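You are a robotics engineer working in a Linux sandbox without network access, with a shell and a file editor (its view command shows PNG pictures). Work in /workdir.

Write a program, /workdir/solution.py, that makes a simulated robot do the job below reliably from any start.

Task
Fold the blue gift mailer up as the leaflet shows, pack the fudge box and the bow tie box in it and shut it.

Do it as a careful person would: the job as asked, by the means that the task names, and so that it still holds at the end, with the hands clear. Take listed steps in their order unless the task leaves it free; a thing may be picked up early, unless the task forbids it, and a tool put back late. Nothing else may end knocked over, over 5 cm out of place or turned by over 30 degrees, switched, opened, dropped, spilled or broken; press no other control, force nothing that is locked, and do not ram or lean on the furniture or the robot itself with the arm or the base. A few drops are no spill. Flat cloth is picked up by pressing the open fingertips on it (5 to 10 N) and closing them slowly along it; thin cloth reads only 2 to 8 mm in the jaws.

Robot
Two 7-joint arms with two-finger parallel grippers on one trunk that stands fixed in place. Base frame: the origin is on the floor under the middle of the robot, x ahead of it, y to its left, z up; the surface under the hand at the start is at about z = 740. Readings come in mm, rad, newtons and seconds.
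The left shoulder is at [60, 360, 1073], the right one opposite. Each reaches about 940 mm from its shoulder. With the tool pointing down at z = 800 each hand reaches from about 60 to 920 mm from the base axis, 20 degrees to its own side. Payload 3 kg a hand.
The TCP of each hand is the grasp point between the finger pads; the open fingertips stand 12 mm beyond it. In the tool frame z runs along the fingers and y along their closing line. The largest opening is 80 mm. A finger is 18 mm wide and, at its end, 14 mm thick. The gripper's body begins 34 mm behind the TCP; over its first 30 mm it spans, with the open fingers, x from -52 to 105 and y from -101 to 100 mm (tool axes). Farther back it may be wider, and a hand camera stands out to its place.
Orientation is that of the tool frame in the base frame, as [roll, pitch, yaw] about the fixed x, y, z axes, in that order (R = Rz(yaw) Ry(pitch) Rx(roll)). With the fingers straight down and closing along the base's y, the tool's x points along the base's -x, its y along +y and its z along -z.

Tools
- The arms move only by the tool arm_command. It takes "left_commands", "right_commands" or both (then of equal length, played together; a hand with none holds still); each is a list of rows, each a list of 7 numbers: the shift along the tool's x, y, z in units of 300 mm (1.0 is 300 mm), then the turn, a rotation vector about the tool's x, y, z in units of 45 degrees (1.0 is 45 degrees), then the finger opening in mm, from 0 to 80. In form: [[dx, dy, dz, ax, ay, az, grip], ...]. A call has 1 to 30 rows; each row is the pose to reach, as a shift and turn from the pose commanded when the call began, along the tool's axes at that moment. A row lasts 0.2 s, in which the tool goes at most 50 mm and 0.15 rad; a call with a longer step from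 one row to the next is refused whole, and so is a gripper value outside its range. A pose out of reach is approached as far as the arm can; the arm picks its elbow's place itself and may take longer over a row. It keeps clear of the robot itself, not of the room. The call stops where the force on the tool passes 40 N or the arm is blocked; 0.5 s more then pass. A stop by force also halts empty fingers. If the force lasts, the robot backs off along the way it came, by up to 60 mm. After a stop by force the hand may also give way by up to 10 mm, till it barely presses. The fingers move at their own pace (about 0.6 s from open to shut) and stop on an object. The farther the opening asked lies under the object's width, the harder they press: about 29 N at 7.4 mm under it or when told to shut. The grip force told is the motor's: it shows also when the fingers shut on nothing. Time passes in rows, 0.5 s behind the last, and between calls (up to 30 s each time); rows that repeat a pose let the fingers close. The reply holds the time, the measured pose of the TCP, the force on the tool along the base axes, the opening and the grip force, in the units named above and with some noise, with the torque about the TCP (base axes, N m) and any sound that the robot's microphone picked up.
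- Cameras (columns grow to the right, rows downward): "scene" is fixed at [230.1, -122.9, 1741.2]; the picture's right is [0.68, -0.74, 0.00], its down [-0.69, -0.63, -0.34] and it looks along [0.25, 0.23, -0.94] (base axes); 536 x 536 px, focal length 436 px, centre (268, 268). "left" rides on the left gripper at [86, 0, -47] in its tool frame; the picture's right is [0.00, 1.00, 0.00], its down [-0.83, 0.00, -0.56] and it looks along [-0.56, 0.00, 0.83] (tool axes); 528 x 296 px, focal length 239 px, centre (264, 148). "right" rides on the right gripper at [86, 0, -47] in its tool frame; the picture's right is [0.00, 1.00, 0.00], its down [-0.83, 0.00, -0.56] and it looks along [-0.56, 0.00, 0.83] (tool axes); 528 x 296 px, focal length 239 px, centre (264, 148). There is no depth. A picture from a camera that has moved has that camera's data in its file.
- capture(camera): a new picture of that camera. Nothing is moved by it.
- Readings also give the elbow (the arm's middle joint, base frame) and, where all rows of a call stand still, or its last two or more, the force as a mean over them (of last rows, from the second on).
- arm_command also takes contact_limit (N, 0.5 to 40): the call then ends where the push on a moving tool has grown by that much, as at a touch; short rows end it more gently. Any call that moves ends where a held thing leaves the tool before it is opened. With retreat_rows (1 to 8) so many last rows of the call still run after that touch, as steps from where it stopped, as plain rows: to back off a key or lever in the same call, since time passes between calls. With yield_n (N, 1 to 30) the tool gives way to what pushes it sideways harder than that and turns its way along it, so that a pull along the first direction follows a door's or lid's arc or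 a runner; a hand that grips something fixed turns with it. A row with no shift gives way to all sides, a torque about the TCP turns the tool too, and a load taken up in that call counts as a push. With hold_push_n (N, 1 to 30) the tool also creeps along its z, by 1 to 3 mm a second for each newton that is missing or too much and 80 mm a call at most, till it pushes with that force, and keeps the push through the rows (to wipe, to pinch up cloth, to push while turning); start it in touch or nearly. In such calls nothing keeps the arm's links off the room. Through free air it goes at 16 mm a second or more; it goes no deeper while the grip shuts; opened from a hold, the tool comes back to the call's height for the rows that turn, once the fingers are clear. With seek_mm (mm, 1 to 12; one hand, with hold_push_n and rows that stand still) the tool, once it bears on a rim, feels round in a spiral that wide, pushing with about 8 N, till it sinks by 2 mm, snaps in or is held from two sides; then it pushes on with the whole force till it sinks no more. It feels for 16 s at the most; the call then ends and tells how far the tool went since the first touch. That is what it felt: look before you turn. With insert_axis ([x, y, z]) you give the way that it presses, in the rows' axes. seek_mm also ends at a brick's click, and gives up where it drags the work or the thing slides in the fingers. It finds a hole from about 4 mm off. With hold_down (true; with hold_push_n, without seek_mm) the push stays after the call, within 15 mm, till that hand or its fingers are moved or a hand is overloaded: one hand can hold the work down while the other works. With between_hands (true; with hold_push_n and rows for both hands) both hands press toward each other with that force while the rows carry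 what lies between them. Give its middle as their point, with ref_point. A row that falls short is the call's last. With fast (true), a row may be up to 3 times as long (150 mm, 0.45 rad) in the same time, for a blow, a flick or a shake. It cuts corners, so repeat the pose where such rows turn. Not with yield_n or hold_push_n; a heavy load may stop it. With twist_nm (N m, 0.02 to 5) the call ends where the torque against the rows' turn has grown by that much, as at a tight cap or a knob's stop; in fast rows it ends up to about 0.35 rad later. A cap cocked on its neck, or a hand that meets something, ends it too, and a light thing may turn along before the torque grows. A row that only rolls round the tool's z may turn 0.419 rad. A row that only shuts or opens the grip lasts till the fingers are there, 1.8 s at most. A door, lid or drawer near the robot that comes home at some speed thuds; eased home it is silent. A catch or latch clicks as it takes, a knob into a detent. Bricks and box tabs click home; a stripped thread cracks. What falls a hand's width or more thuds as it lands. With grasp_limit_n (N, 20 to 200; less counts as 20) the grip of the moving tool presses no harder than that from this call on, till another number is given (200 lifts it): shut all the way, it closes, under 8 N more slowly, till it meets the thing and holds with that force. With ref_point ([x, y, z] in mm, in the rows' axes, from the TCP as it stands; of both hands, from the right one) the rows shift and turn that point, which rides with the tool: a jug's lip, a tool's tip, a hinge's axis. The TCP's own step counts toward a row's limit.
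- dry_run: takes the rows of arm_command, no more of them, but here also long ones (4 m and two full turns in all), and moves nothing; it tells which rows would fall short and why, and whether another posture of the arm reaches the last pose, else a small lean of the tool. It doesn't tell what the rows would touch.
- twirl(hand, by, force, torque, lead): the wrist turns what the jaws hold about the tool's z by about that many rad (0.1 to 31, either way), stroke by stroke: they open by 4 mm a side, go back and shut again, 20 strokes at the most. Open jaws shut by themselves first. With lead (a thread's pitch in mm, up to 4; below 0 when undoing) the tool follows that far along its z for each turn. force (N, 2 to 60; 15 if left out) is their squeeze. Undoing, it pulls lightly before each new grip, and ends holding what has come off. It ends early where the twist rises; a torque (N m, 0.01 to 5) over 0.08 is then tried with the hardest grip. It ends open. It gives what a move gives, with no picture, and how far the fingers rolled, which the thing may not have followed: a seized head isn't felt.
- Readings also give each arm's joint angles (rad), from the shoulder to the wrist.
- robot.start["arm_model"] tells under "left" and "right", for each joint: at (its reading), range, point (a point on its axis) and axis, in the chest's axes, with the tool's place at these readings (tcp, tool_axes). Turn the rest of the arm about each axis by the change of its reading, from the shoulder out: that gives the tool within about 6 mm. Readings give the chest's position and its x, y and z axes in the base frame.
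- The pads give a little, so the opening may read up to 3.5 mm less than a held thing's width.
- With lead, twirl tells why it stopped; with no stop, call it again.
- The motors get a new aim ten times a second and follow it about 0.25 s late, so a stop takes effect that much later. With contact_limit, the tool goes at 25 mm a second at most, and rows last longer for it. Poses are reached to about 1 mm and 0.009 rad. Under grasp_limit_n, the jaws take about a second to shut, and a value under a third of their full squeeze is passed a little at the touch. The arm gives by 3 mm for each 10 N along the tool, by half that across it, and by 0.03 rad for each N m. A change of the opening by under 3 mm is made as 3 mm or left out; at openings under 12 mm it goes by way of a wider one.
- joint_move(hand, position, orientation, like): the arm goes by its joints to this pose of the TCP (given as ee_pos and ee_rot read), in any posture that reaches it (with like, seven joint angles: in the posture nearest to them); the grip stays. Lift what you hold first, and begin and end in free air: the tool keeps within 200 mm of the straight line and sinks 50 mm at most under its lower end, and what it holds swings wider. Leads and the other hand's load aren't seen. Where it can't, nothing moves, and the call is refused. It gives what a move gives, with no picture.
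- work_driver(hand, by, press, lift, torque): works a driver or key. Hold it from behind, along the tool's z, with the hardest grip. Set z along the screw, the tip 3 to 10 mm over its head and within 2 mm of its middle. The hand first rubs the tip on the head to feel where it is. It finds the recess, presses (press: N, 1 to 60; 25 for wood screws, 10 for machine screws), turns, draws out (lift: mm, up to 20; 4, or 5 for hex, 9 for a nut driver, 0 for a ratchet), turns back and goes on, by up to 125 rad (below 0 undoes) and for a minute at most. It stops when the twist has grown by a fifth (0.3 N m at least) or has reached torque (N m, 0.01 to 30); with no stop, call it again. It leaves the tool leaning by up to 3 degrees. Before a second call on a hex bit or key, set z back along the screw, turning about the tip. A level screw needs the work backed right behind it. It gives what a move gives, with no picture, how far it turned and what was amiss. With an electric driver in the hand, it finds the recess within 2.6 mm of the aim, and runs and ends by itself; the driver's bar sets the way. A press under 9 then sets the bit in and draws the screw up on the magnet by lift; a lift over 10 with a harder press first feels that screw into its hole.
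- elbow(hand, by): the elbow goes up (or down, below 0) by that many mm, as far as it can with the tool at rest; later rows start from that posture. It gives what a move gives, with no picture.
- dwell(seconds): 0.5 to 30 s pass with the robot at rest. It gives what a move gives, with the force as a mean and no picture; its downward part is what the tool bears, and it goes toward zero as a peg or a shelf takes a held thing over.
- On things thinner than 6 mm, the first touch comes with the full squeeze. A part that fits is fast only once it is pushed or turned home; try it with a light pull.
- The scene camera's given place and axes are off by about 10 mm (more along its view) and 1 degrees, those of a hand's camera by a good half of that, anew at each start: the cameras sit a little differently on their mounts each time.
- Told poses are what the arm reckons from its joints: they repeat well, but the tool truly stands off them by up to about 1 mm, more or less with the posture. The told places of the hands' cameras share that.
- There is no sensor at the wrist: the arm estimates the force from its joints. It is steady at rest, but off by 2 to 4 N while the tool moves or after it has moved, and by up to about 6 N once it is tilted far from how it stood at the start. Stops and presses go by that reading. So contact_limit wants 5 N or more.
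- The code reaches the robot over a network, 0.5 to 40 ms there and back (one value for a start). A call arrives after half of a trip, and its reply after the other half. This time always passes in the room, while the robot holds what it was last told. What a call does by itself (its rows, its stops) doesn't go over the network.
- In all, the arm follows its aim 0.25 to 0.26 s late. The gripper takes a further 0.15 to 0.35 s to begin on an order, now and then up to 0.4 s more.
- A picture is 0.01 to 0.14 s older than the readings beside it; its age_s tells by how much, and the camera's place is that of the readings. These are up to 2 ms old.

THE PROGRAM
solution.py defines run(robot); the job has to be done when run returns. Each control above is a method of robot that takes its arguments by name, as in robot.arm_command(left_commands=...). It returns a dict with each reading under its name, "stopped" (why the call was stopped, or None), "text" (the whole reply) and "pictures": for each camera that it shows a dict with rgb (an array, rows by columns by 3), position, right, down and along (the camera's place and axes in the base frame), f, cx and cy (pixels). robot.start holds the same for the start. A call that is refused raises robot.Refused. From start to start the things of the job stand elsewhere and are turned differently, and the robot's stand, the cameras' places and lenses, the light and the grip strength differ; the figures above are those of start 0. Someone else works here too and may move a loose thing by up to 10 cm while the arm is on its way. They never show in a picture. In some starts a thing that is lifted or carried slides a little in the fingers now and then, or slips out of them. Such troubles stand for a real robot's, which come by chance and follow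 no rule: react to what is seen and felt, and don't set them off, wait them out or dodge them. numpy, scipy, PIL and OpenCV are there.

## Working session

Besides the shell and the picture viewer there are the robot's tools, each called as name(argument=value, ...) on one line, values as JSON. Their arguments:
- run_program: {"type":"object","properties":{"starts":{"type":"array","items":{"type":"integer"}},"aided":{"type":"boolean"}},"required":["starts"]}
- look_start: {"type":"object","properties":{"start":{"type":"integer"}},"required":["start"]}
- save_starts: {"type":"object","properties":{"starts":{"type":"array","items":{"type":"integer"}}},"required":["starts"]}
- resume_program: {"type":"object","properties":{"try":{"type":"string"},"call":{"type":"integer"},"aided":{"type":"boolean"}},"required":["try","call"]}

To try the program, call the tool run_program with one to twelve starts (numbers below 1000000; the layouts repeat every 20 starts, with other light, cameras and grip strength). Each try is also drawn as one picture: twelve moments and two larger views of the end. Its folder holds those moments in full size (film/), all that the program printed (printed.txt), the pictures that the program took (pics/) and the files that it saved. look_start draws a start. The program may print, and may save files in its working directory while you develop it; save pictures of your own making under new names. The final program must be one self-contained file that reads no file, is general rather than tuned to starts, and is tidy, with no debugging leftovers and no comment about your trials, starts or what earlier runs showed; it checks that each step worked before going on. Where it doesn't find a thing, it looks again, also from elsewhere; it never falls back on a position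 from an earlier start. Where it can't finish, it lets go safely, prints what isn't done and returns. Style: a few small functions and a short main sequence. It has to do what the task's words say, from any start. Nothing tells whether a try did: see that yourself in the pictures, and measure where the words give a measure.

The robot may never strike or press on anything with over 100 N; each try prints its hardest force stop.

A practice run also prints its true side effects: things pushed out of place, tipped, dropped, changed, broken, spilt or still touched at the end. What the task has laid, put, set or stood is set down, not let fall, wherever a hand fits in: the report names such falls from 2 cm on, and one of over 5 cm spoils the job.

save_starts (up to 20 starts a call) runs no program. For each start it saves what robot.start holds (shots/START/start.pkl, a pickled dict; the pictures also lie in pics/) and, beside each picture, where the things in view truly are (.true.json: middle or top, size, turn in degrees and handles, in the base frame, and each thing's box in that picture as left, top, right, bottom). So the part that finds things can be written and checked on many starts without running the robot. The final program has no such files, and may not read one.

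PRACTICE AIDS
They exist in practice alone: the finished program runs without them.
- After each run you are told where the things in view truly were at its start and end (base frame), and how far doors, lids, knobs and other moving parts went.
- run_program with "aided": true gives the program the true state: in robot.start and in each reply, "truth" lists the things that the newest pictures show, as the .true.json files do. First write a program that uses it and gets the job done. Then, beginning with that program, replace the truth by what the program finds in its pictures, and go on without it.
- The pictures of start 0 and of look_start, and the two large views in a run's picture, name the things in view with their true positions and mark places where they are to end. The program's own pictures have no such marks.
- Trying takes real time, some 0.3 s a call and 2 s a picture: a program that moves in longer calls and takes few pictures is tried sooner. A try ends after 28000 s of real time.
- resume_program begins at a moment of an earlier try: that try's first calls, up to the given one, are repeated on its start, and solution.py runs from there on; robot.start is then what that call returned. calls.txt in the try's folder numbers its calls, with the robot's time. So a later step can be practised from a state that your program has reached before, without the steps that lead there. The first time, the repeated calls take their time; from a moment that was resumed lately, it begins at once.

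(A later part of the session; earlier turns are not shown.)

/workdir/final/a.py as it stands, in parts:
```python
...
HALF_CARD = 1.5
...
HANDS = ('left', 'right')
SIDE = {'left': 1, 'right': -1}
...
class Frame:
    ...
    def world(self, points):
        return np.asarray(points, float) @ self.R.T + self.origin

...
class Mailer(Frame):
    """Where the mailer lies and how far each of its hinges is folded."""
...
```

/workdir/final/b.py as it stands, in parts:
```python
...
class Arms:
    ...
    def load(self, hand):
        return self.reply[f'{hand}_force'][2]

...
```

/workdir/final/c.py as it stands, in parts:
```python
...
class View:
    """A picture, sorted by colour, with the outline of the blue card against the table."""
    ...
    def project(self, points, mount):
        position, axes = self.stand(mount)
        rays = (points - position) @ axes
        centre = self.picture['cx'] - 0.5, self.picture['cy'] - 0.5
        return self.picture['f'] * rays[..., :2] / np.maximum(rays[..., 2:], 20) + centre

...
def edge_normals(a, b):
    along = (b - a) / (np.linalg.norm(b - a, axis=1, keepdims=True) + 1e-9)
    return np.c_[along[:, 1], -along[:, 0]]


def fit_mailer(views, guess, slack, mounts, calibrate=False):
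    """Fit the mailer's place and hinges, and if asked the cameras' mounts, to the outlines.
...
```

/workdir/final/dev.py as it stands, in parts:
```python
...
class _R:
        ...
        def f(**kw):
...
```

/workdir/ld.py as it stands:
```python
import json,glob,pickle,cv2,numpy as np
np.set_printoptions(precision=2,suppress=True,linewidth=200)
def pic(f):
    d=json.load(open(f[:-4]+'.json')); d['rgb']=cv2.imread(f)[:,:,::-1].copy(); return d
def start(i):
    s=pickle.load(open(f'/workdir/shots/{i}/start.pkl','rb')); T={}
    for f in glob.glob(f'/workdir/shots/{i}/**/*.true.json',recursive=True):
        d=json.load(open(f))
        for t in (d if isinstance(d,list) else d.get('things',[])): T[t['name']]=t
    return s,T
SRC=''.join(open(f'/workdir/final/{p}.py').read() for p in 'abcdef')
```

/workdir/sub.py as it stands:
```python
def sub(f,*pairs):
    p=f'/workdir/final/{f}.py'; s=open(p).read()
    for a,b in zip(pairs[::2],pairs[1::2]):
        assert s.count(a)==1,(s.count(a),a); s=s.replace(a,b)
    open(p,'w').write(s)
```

View /tmp/m.png

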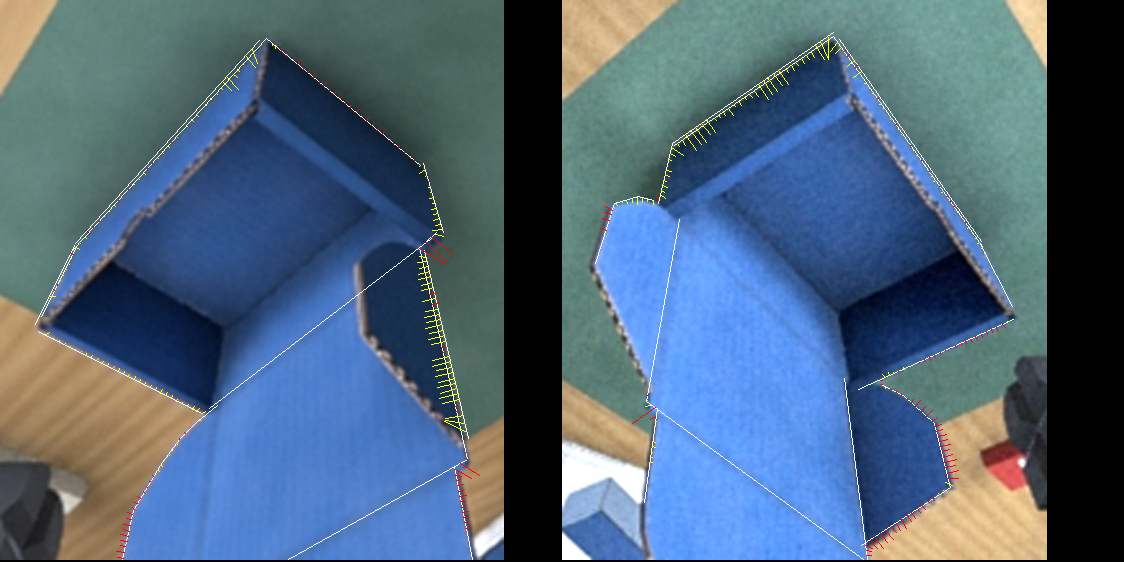

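```bash
cd /workdir; cat > ev.py <<'E'
import sys
from ld import *; exec(SRC)
N={'front wall':'front','back wall':'back','lid':'lid','tuck flap':'flap'}
for s in HANDS: N.update({f'{s} {a}':f'{s} {b}' for a,b in (('front ear',)*2,('back ear',)*2,('lid wing','wing'),('outer wall','wall'),('wall top','rim'),('inner wall','liner'))})
A={}
for r,cs_ in (('082',(57,118,166,197,242,266)),('083',(329,373,391,418,446,497,531,545))):
  for c in cs_:
    d=pickle.load(open(glob.glob(f'runs/{r}*/look{c:04d}.pkl')[0],'rb')); T=d['truth']; m=T['blue gift mailer']; tr=np.r_[m['centre'][:2],m['yaw']+90]
    A.update({N[n]:t['now'] for n,t in T.items() if 'now' in t}); V={c:View(c,p) for c,p in d['pics'].items()}; o=[]
    for cams,sl in ((V,3),(V,0),(['scene'],0),(['left'],0),(['right'],0)):
        vs=[V[k] for k in cams if k in V]
        if vs: f,_,u=fit_mailer(vs,Mailer(tr,A),{n:sl if abs(a)>3 else sl/6 for n,a in A.items()},d['mounts']); o.append(np.round(f.place-tr,1).tolist())
        else: o.append('-')
    print(c,*o)
E
python3 ev.py
```

```text
57 [-0.5, 0.5, 0.1] [-0.5, 0.6, 0.1] [-0.6, 0.0, 0.2] [-0.2, 0.8, 0.1] [-0.7, 0.5, 0.1]
118 [-0.2, 0.2, 0.1] [-0.2, 0.7, 0.2] [-0.5, 0.4, 0.1] - [-0.2, 0.9, 0.3]
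166 [-0.8, -0.7, -0.3] [-1.5, -0.6, -0.2] [-2.9, -1.0, -0.8] - [-1.3, -0.4, -0.2]
197 [-1.1, 0.7, 0.1] [-1.7, 0.8, -0.1] [-2.2, -1.1, 0.1] [-1.6, 1.1, -0.1] -
242 [-0.5, -0.3, -0.2] [-1.2, -0.3, 0.0] [-1.5, -1.1, -0.2] - [-1.1, 0.3, 0.0]
266 [-0.9, 0.1, -0.4] [-1.0, 0.5, -0.3] [-1.1, -0.9, -0.5] - [-1.2, 0.7, -0.2]
329 [-2.0, -0.2, -1.2] [-4.1, -0.4, -1.9] [-7.2, -1.6, -2.9] [-2.8, -0.9, -1.4] -
373 [-1.7, -0.1, 0.1] [-2.6, -0.2, 0.1] [-3.0, -0.7, 0.0] [-1.6, -0.6, 0.2] -
391 [-2.3, -0.4, 0.2] [-2.6, -0.3, -0.1] [-2.5, -2.1, -0.2] [-1.4, -1.6, -0.7] [-1.6, 0.7, 0.3]
418 [-2.6, 0.1, -0.1] [-2.6, 0.0, -0.1] [-2.0, -1.3, -0.6] [-1.4, -1.2, -1.0] [-1.1, 2.5, 0.5]
446 [-1.2, -0.1, 0.2] [-2.7, 0.2, 0.3] [-2.6, -1.5, 0.3] [-0.8, -1.7, -0.1] [-1.2, 2.3, 0.6]
497 [-1.2, 0.6, -0.1] [-2.3, 0.3, 0.0] [-1.6, -1.0, -0.1] [-0.9, -1.1, -0.3] [-0.7, 2.5, 0.4]
531 [-1.4, 1.7, 0.0] [-1.6, 1.0, -0.1] [-1.2, -2.0, -0.3] - [-1.2, 2.6, 0.1]
545 [-0.9, 0.6, -0.5] [-0.6, -0.1, -0.5] [-0.6, -1.3, -0.5] [-0.5, -1.7, -0.7] [-0.6, 2.3, -0.3]
```

```bash
cd /workdir; python3 - <<'E'
from ld import *; exec(SRC)
d=pickle.load(open('runs/083_start12/look0497.pkl','rb')); m=Mailer((436.5,-0.5,-3),d['angles'])
for c,s in SIDE.items():
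    v=View(c,d['pics'][c]); raw=np.float32(v.picture['rgb'])
    for name,a,b in (('side',(-40,94.8*s,1.5),(40,94.8*s,1.5)),('front',(-58.1,-70*s,1.5),(-58.1,70*s,1.5)),('far',(40,-93.3*s,65.9),(-40,-93.3*s,65.9))):
        P=v.project(m.world(np.linspace(a,b,60)),d['mounts'][c]); n=edge_normals(P[:1],P[-1:])[0]*s
        pr=np.array([[map_coordinates(raw[...,i],(P+n*t).T[::-1],order=1).mean() for i in range(3)] for t in range(-4,5)])
        print(c,name,' '.join('%d,%d,%d'%tuple(p) for p in pr))
E
```

```text
left side 14,27,45 13,26,41 16,28,39 27,38,43 34,46,46 35,47,46 36,49,47 38,51,49 40,54,51
left front 53,83,135 52,82,134 53,82,130 55,81,120 53,75,100 52,71,81 54,72,73 56,73,72 56,74,72
left far 20,40,75 34,57,96 48,69,110 63,75,107 97,93,105 125,107,96 132,108,83 132,107,77 133,107,76
right side 11,24,42 11,23,38 15,28,38 29,41,46 34,48,48 34,48,47 36,51,49 39,54,52 41,58,55
right front 73,71,73 68,69,78 63,73,96 61,79,111 52,73,99 46,66,79 47,66,69 49,67,68 49,68,68
right far 14,32,61 25,46,78 31,54,89 31,54,86 37,60,81 49,70,79 52,73,73 52,73,70 52,73,69
```

```bash
cd /workdir; cp final/c.py /tmp/c0.py; sed -i 's/((V,3),(V,0),(\[.scene.\],0),(\[.left.\],0),(\[.right.\],0))/((V,3),(["scene","left"],3),(["scene","right"],3))/' ev.py; sed -i "s/(57,118,166,197,242,266)/(57,197,266)/; s/print(c,\*o)/print(c,*o,end=' | ')/" ev.py; python3 - <<'E'
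from sub import sub
sub('c',"""        green, blue = (map_coordinates(self.rgb[..., i], lines[keep].T[::-1], order=1).T for i in (1, 2))""","""        light = cv2.GaussianBlur(np.float32(self.picture['rgb']) ** 2.2, (0, 0), 0.7)
        green, blue = (map_coordinates(light[..., i], lines[keep].T[::-1], order=1).T for i in (1, 2))""")
E
python3 ev.py; echo; echo; python3 - <<'E'
from sub import sub
sub('c',"corners + HALF_CARD * normal * np.sign((position - corners[0]) @ normal)","corners + HALF_CARD * Z")
E
python3 ev.py
```

```text
57 [-0.4, 0.5, 0.1] [-0.2, 0.4, 0.1] [-0.6, 0.5, 0.1] | 197 [-1.3, 0.4, 0.0] [-1.3, 0.4, 0.0] [-1.2, -1.2, -0.0] | 266 [-0.5, 0.8, -0.5] [-0.4, -0.6, -0.5] [-0.5, 0.8, -0.5] | 329 [-1.8, -1.4, -1.4] [-1.8, -1.4, -1.4] [-1.2, -1.5, -0.9] | 373 [-1.0, -0.8, 0.2] [-1.0, -0.8, 0.2] [-1.2, -1.7, 0.2] | 391 [-2.0, -0.5, 0.2] [-1.0, -1.9, -0.4] [-2.4, 0.5, 0.1] | 418 [-2.3, 0.2, -0.1] [-0.9, -1.4, -0.7] [-1.6, 1.9, 0.0] | 446 [-0.9, -0.1, 0.1] [-0.6, -1.8, 0.2] [-1.2, 1.1, 0.0] | 497 [-1.8, 0.5, -0.2] [-0.7, -1.5, 0.1] [-2.2, 1.4, -0.2] | 531 [-1.0, 2.3, 0.0] [-0.0, -1.8, -0.4] [-1.0, 2.3, 0.0] | 545 [-0.7, 0.4, -0.5] [-0.3, -2.0, -0.6] [-0.4, 2.7, -0.4] | 

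57 [-0.4, 0.5, 0.1] [-0.2, 0.4, 0.1] [-0.6, 0.5, 0.1] | 197 [-1.6, 0.5, 0.0] [-1.6, 0.5, 0.0] [-1.6, -1.4, 0.0] | 266 [-0.6, 0.6, -0.5] [-0.3, -0.3, -0.5] [-0.6, 0.6, -0.5] | 329 [-2.4, -0.7, -1.5] [-2.4, -0.7, -1.5] [-2.5, -1.5, -1.1] | 373 [-2.6, 0.1, 0.1] [-2.6, 0.1, 0.1] [-2.6, -1.6, 0.2] | 391 [-2.3, 0.2, -0.2] [-2.2, 0.2, -0.4] [-2.4, -0.2, -0.1] | 418 [-2.1, 0.5, -0.2] [-2.0, 0.5, -0.3] [-2.1, 0.1, -0.1] | 446 [-2.4, 0.3, 0.2] [-2.2, 0.1, 0.1] [-2.5, 0.3, 0.1] | 497 [-2.3, 0.7, 0.0] [-2.2, 0.5, -0.2] [-2.6, 0.6, -0.2] | 531 [-1.8, 0.3, -0.4] [-1.4, -1.9, -0.5] [-1.8, 0.3, -0.4] | 545 [-2.1, 0.4, -0.5] [-2.0, 0.1, -0.6] [-2.2, 0.6, -0.4] | 
```

```bash
cd /workdir && wc final/*.py && cat final/a.py final/b.py
```

```text
## Context 4
try 035: far holder can't hold the floor down in roll, and system compliance ~1.3mm/N => overshoot 5 too small. -> holder on FLOOR, overshoot ~9.
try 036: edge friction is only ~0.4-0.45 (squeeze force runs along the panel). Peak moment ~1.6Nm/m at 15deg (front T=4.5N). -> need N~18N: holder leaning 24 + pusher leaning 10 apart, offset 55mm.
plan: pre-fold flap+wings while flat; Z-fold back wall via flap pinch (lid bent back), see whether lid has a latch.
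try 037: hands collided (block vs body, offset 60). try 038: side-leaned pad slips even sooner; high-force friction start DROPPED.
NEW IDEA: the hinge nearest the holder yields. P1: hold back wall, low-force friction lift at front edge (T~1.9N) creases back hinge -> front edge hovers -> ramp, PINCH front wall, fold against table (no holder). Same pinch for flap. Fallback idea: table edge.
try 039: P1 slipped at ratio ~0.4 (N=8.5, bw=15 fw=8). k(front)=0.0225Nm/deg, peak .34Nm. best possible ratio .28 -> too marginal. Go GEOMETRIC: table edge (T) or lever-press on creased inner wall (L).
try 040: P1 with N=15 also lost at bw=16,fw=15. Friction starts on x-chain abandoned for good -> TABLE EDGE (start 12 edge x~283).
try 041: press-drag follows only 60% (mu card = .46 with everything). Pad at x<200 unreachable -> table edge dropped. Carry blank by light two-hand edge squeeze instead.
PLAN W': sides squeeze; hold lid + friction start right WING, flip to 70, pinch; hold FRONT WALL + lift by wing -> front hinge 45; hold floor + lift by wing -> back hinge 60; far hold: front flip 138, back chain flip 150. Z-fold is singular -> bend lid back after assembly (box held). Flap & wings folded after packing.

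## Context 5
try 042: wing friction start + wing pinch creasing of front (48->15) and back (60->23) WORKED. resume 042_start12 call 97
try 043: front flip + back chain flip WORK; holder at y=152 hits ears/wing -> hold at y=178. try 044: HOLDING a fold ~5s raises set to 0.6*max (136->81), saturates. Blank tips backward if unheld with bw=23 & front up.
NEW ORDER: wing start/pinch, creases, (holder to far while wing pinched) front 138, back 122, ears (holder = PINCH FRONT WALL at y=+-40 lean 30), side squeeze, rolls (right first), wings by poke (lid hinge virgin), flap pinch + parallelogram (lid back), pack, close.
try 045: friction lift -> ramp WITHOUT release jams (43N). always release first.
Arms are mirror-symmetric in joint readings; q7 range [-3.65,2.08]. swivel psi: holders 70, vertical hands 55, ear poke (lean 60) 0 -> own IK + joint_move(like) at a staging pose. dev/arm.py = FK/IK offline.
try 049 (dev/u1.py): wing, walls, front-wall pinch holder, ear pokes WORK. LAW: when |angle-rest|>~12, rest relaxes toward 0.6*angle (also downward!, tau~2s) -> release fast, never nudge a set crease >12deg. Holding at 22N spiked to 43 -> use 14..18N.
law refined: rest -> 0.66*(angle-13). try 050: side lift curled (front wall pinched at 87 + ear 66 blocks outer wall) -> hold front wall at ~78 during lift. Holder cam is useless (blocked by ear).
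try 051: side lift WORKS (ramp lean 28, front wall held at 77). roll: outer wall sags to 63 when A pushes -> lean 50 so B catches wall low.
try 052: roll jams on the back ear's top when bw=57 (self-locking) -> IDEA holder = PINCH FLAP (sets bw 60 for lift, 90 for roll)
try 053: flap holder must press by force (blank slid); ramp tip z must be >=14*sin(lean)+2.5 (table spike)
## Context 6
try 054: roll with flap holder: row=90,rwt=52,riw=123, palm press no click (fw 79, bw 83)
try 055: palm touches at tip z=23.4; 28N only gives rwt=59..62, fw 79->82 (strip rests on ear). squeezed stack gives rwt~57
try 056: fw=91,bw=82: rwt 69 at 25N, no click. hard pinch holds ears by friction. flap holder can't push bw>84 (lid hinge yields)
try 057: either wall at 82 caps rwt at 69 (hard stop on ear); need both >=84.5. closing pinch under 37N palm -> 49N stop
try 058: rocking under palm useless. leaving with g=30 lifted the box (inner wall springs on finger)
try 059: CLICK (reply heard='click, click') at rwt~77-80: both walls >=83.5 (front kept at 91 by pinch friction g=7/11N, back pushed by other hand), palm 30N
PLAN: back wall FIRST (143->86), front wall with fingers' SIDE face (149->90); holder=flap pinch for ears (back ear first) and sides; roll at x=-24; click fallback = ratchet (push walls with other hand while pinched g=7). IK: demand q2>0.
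  152   817  6152 final/a.py
  159   840  7393 final/b.py
  176  1092  9240 final/c.py
  250  1254 10624 final/d.py
   67   504  4268 final/dev.py
  267  1589 12166 final/e.py
  195  1006  8313 final/f.py
 1266  7102 58156 total
"""Fold the gift mailer, pack the fudge box and the bow tie box in it, and shut it.

Lengths are in mm, angles in degrees and speeds in mm a row. The mailer's frame has its
origin on the table under the middle of the floor panel, x toward the lid and y to the left.
A crease springs back to a little over half of the angle it was held at, so every fold is
bent well past its place and held there for a moment.
"""
import re
from collections import namedtuple

import cv2
import numpy as np
from scipy.ndimage import map_coordinates
from scipy.optimize import least_squares
from scipy.spatial import cKDTree
from scipy.spatial.transform import Rotation

TABLE = 740.0
TIP = 12.0                      # from the TCP to the fingertips
HALF_CARD = 1.5
SET_SECONDS = 4.0               # how long a fold is held
GRIP_DEPTH = 11.0               # how far the fingertips reach down a box's side
WORK_ROOM = 305.0               # what the hands need to either side of the mailer
PACK_X = -11.0                  # where the boxes go in the tray
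X, Y, Z = np.eye(3)
HANDS = ('left', 'right')
SIDE = {'left': 1, 'right': -1}
OTHER = {'left': 'right', 'right': 'left'}

Pose = namedtuple('Pose', 'p R grip')


class Stuck(Exception):
    """A step cannot go on."""


# ---------------------------------------------------------------- geometry

def cs(angle):
    return np.cos(np.radians(angle)), np.sin(np.radians(angle))


def turn(axis, angle):
    return cv2.Rodrigues(np.radians(angle) * np.asarray(axis, float))[0]


def rotvec(R):
    return Rotation.from_matrix(R).as_rotvec()


def tool(spin=0, lean_x=0, lean_y=0):
    """Fingers down, spun about the vertical, with the wrist leaning toward +x and +y."""
    return turn(X, -lean_y) @ turn(Y, lean_x) @ turn(Z, spin) @ np.diag([-1.0, 1.0, -1.0])


class Frame:
    """A place and a heading on the table."""

    def __init__(self, x, y, yaw=0.0):
        self.place = np.array([x, y, yaw], float)
        self.origin = np.array([x, y, TABLE])
        self.R = turn(Z, yaw)

    def world(self, points):
        return np.asarray(points, float) @ self.R.T + self.origin

    def local(self, points):
        return (points - self.origin) @ self.R

    def pose(self, point, R, grip, part=(0, 0, 0)):
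        """The pose that puts a part of the hand (tool axes, from between the tips) at a point."""
        R = self.R @ R
        return Pose(self.world(point) - R @ (TIP * Z + part), R, grip)

    def finger(self, point, R, grip, side, out=0, back=0):
        """The same for the pad's end of the finger on that side, or a spot out and back from it."""
        return self.pose(point, R, grip, (0, np.sign(side @ R[:, 1]) * (grip / 2 + out), -back))

    def swung(self, pose, hinge_x, angle):
        """A pose turned about a cross hinge of the floor, its top going toward +x."""
        hinge, Q = self.world([hinge_x, 0, HALF_CARD]), turn(self.R @ Y, angle)
        return Pose(hinge + Q @ (pose.p - hinge), Q @ pose.R, pose.grip)


# ---------------------------------------------------------------- the mailer's cut

FLOOR_X, FLOOR_Y, WALL, LID, FLAP, WING = 56.6, 93.3, 62.8, 109.4, 56.7, 52.0
EAR_Y, LID_Y, BLANK_Y = 89.8, 82.0, 223.0
Panel = namedtuple('Panel', 'parent pivot axis corners')


def cut_panels():
    """The panels of the flat blank, each after the one it is hinged to."""
    def panel(parent, pivot, axis, corners):
        corners = np.array([(x, y, HALF_CARD) for x, y in corners])
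        if np.cross(corners[1] - corners[0], corners[2] - corners[1])[2] < 0:
            corners = corners[::-1]
        return Panel(parent, np.array([*pivot, HALF_CARD]), axis, corners)

    def mirrored(half):
        return half + [(x, -y) for x, y in reversed(half)]

    panels = {
        'floor': panel(None, (FLOOR_X, 0), Y, mirrored([(-56.6, 93.3), (56.6, 93.3)])),
        'front': panel('floor', (-FLOOR_X, 0), Y, mirrored([(-56.6, 89.8), (-119.4, 89.8)])),
        'back': panel('floor', (FLOOR_X, 0), -Y, mirrored([(56.6, 89.8), (119.4, 89.8)])),
        'lid': panel('back', (119.4, 0), -Y, mirrored([(119.4, 82), (228.8, 82)])),
        'flap': panel('lid', (228.8, 0), -Y, mirrored([(228.8, 76), (265, 76), (279, 70), (285.5, 56)])),
    }
    ear = [(58.5, 89.8), (58.5, 140), (102, 140), (115.5, 117), (117.5, 89.8)]
    wing = [(121.5, 82), (127, 97), (134, 108), (146, 120), (168, 134), (204, 134), (221, 82)]
    for side, s in SIDE.items():
        for name, parent, corners in (
                ('front ear', 'front', [(-x, y) for x, y in ear]),
                ('back ear', 'back', ear),
                ('wing', 'lid', wing),
                ('wall', 'floor', [(-57.5, 93.3), (57.5, 93.3), (57.5, 156.2), (-57.5, 156.2)]),
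                ('rim', f'{side} wall', [(-54, 156.2), (54, 156.2), (54, 163.2), (-54, 163.2)]),
                ('liner', f'{side} rim', [(-53.5, 163.2), (53.5, 163.2), (50.5, 223), (-50.5, 223)])):
            panels[f'{side} {name}'] = panel(parent, (0, s * corners[0][1]), s * X,
                                             [(x, s * y) for x, y in corners])
    return panels


PANELS = cut_panels()


class Mailer(Frame):
    """Where the mailer lies and how far each of its hinges is folded."""

    def __init__(self, place, angles=None):
        super().__init__(*place)
        self.angles = {**dict.fromkeys(PANELS, 0.0), **(angles or {})}

    def faces(self):
        """Each panel's corners and normal in the base frame."""
        moves, faces = {None: (self.R, self.origin)}, []
        for name, panel in PANELS.items():
            R, t = moves[panel.parent]
            Q = R @ turn(panel.axis, self.angles[name])
            moves[name] = Q, t + (R - Q) @ panel.pivot
            faces.append((panel.corners @ Q.T + moves[name][1], Q[:, 2]))
        return faces

    def samples(self):
        """Points spread over all panels."""
        return np.vstack([corners.mean(0) + k * (rim - corners.mean(0))
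                          for corners, _ in self.faces()
                          for k, rim in ((0.4, corners), (0.85, corners),
                                         (0.85, (corners + np.roll(corners, 1, 0)) / 2))])


# ---------------------------------------------------------------- arms

def arm_points(model, angles):
    """The tool's place and axes and a point of each joint, from the chest."""
    R, t, points = np.eye(3), np.zeros(3), []
    for at, point, axis, angle in zip(model['at'], model['point'], model['axis'], angles):
        points.append(R @ point + t)
        Q = R @ turn(axis, np.degrees(angle - at))
        R, t = Q, t + (R - Q) @ point
    return R @ model['tcp'] + t, R @ np.transpose(model['tool_axes']), points


def arm_angles(model, side, p, R, swivel):
    """Joint angles for a pose, with the elbow swung outward from straight up by the swivel."""
    low, high = np.transpose(model['range']) + [[0.1], [-0.1]]
    low[5] = 0.2
    low[:2], high[0] = ((-2.7, 0.05), 2.7) if swivel > 20 else ((-1.4, -1.5), 1.4)

    def miss(angles):
        tcp, axes, points = arm_points(model, angles)
        along, elbow = points[4] - points[0], points[3] - points[0]
        along = along / np.linalg.norm(along)
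        up = Z - along * along[2]
        swung = np.arctan2(side * elbow @ np.cross(up, along), elbow @ up)
        return np.r_[(tcp - p) / 50, 3 * rotvec(axes.T @ R), swung - np.radians(swivel)]

    guesses = [[-swivel / 70, 0.3 + swivel / 100, swivel / 50, 2.2, wrist, 0.9, roll]
               for wrist in (-1.3, 1.3) for roll in (-2, 0.5)]
    return min((least_squares(miss, guess, bounds=(low, high), max_nfev=30) for guess in guesses),
               key=lambda fit: fit.cost).x


class Arms:
    """Moves the hands through poses in the base frame."""

    def __init__(self, robot):
        self.robot, self.reply = robot, robot.start
        self.models = robot.start['arm_model']
        self.aim = {hand: self.pose(hand) for hand in HANDS}
        self.clicks = 0

    def pose(self, hand):
        R = Rotation.from_euler('xyz', self.reply[f'{hand}_ee_rot']).as_matrix()
        return Pose(np.array(self.reply[f'{hand}_ee_pos']), R, np.clip(self.reply[f'{hand}_width'], 0, 80))

    def load(self, hand):
        return self.reply[f'{hand}_force'][2]

    def sync(self, *hands):
        for hand in hands:
            self.aim[hand] = self.pose(hand)._replace(grip=self.aim[hand].grip)

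    def send(self, rows, **options):
        """Play up to 30 poses a hand in one call."""
        for hand, poses in rows.items():
            p, R, _ = self.aim[hand]
            options[f'{hand}_commands'] = [
                np.r_[(row.p - p) @ R / 300, rotvec(R.T @ row.R) / np.radians(45), row.grip].tolist()
                for row in poses]
        self.reply = self.robot.arm_command(**options)
        self.clicks += str(self.reply.get('heard')).count('click')
        for hand, poses in rows.items():
            self.aim[hand] = poses[-1]
        if self.reply['stopped']:
            self.sync(*HANDS)

    def rows(self, paths, speed, rate):
        """The paths cut into rows of at most that length and turn (rad), in step with each other."""
        rows = {hand: [self.aim[hand]] for hand in paths}
        for goals in zip(*paths.values()):
            legs = [(rows[hand], rows[hand][-1], goal) for hand, goal in zip(paths, goals)]
            count = int(np.ceil(max(max(1, np.linalg.norm(b.p - a.p) / speed,
                                        np.linalg.norm(rotvec(a.R.T @ b.R)) / rate)
                                    for _, a, b in legs) - 1e-6))
            for poses, a, b in legs:
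                poses += [Pose(a.p + k * (b.p - a.p), a.R @ turn(rotvec(a.R.T @ b.R), np.degrees(k)), b.grip)
                          for k in np.arange(1, count + 1) / count]
        return {hand: poses[1:] for hand, poses in rows.items()}

    def lags(self, hand):
        now, aim = self.pose(hand), self.aim[hand]
        return np.linalg.norm(now.p - aim.p) > 14 or np.linalg.norm(rotvec(now.R.T @ aim.R)) > 0.09

    def move(self, paths, speed=45, rate=0.14, hold=0, carrying=False):
        """Move one hand or both along their poses, and stay at the last for some rows.

        Card that slides off the pads ends a call like a dropped load, so such a stop only
        counts while carrying.
        """
        rows = {hand: poses + poses[-1:] * hold for hand, poses in self.rows(paths, speed, rate).items()}
        while any(rows.values()):
            self.send({hand: poses[:30] for hand, poses in rows.items()})
            stop = self.reply['stopped']
            slid = re.search(r'row (\d+).*left the tool', stop or '')
            if stop and (carrying or not slid):
                raise Stuck(stop)
            if any(map(self.lags, rows)):
                raise Stuck('a hand fell short of its aim')
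            rows = {hand: poses[max(int(slid[1]) - 1, 1) if slid else 30:] for hand, poses in rows.items()}

    def go(self, hand, poses, **pace):
        self.move({hand: poses}, **pace)

    def approach(self, hand, poses, speed=30):
        """Move through free air, so that the next move starts from where the hand truly is."""
        self.go(hand, poses, speed=speed)
        self.sync(hand)

    def shift(self, hand, by, **pace):
        self.go(hand, [self.aim[hand]._replace(p=self.aim[hand].p + by)], **pace)

    def grip(self, hand, opening):
        """Set the fingers and tell the opening they reach."""
        self.send({hand: [self.aim[hand]._replace(grip=opening)] * 4})
        return self.pose(hand).grip

    def bear(self, hand, force, zero, step=6.0):
        """Sink until the hand presses down with that force."""
        for _ in range(int(22 / step) + 1):
            missing = force - (self.load(hand) - zero)
            if missing < 2:
                return
            self.shift(hand, -min(0.35 * missing, step) * Z, speed=2.5, hold=1)
        raise Stuck('nothing bears the hand')

    def push(self, hand, force, rocks):
        """Press with the palm while rocking through those angles."""
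        p, R, grip = self.aim[hand]
        self.send({hand: [Pose(p, R @ turn(Y, angle), grip) for angle in rocks]},
                  hold_push_n=force, ref_point=[0, 0, -34])
        self.sync(hand)

    def wait(self, seconds):
        self.reply = self.robot.dwell(seconds=seconds)

    def posture(self, hand, pose, swivel):
        """Go to a place in free air and take up the pose there with a chosen elbow."""
        self.go(hand, [pose._replace(R=self.aim[hand].R)])
        angles = arm_angles(self.models[hand], SIDE[hand], pose.p - self.reply['chest position'], pose.R, swivel)
        self.reply = self.robot.joint_move(hand=hand, position=pose.p.tolist(), like=angles.tolist(),
                                           orientation=Rotation.from_matrix(pose.R).as_euler('xyz').tolist())
        self.sync(hand)

    def bend_wrist(self, hand):
        """Lower the elbow if the wrist is nearly straight, where it would follow poorly."""
        if self.reply[f'{hand}_joint angles'][5] < 0.7:
            self.reply = self.robot.elbow(hand=hand, by=-120.0)
            self.sync(hand)

    def let_go(self, hand, opening=0, back=110):
        """Take the load off, open the fingers at least that far and draw the hand back."""
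        self.shift(hand, 3 * Z, speed=3)
        if opening > self.aim[hand].grip:
            self.grip(hand, opening)
        self.shift(hand, 12 * Z, speed=5)
        self.shift(hand, -back * self.aim[hand].R[:, 2], speed=25)
        self.sync(hand)
```

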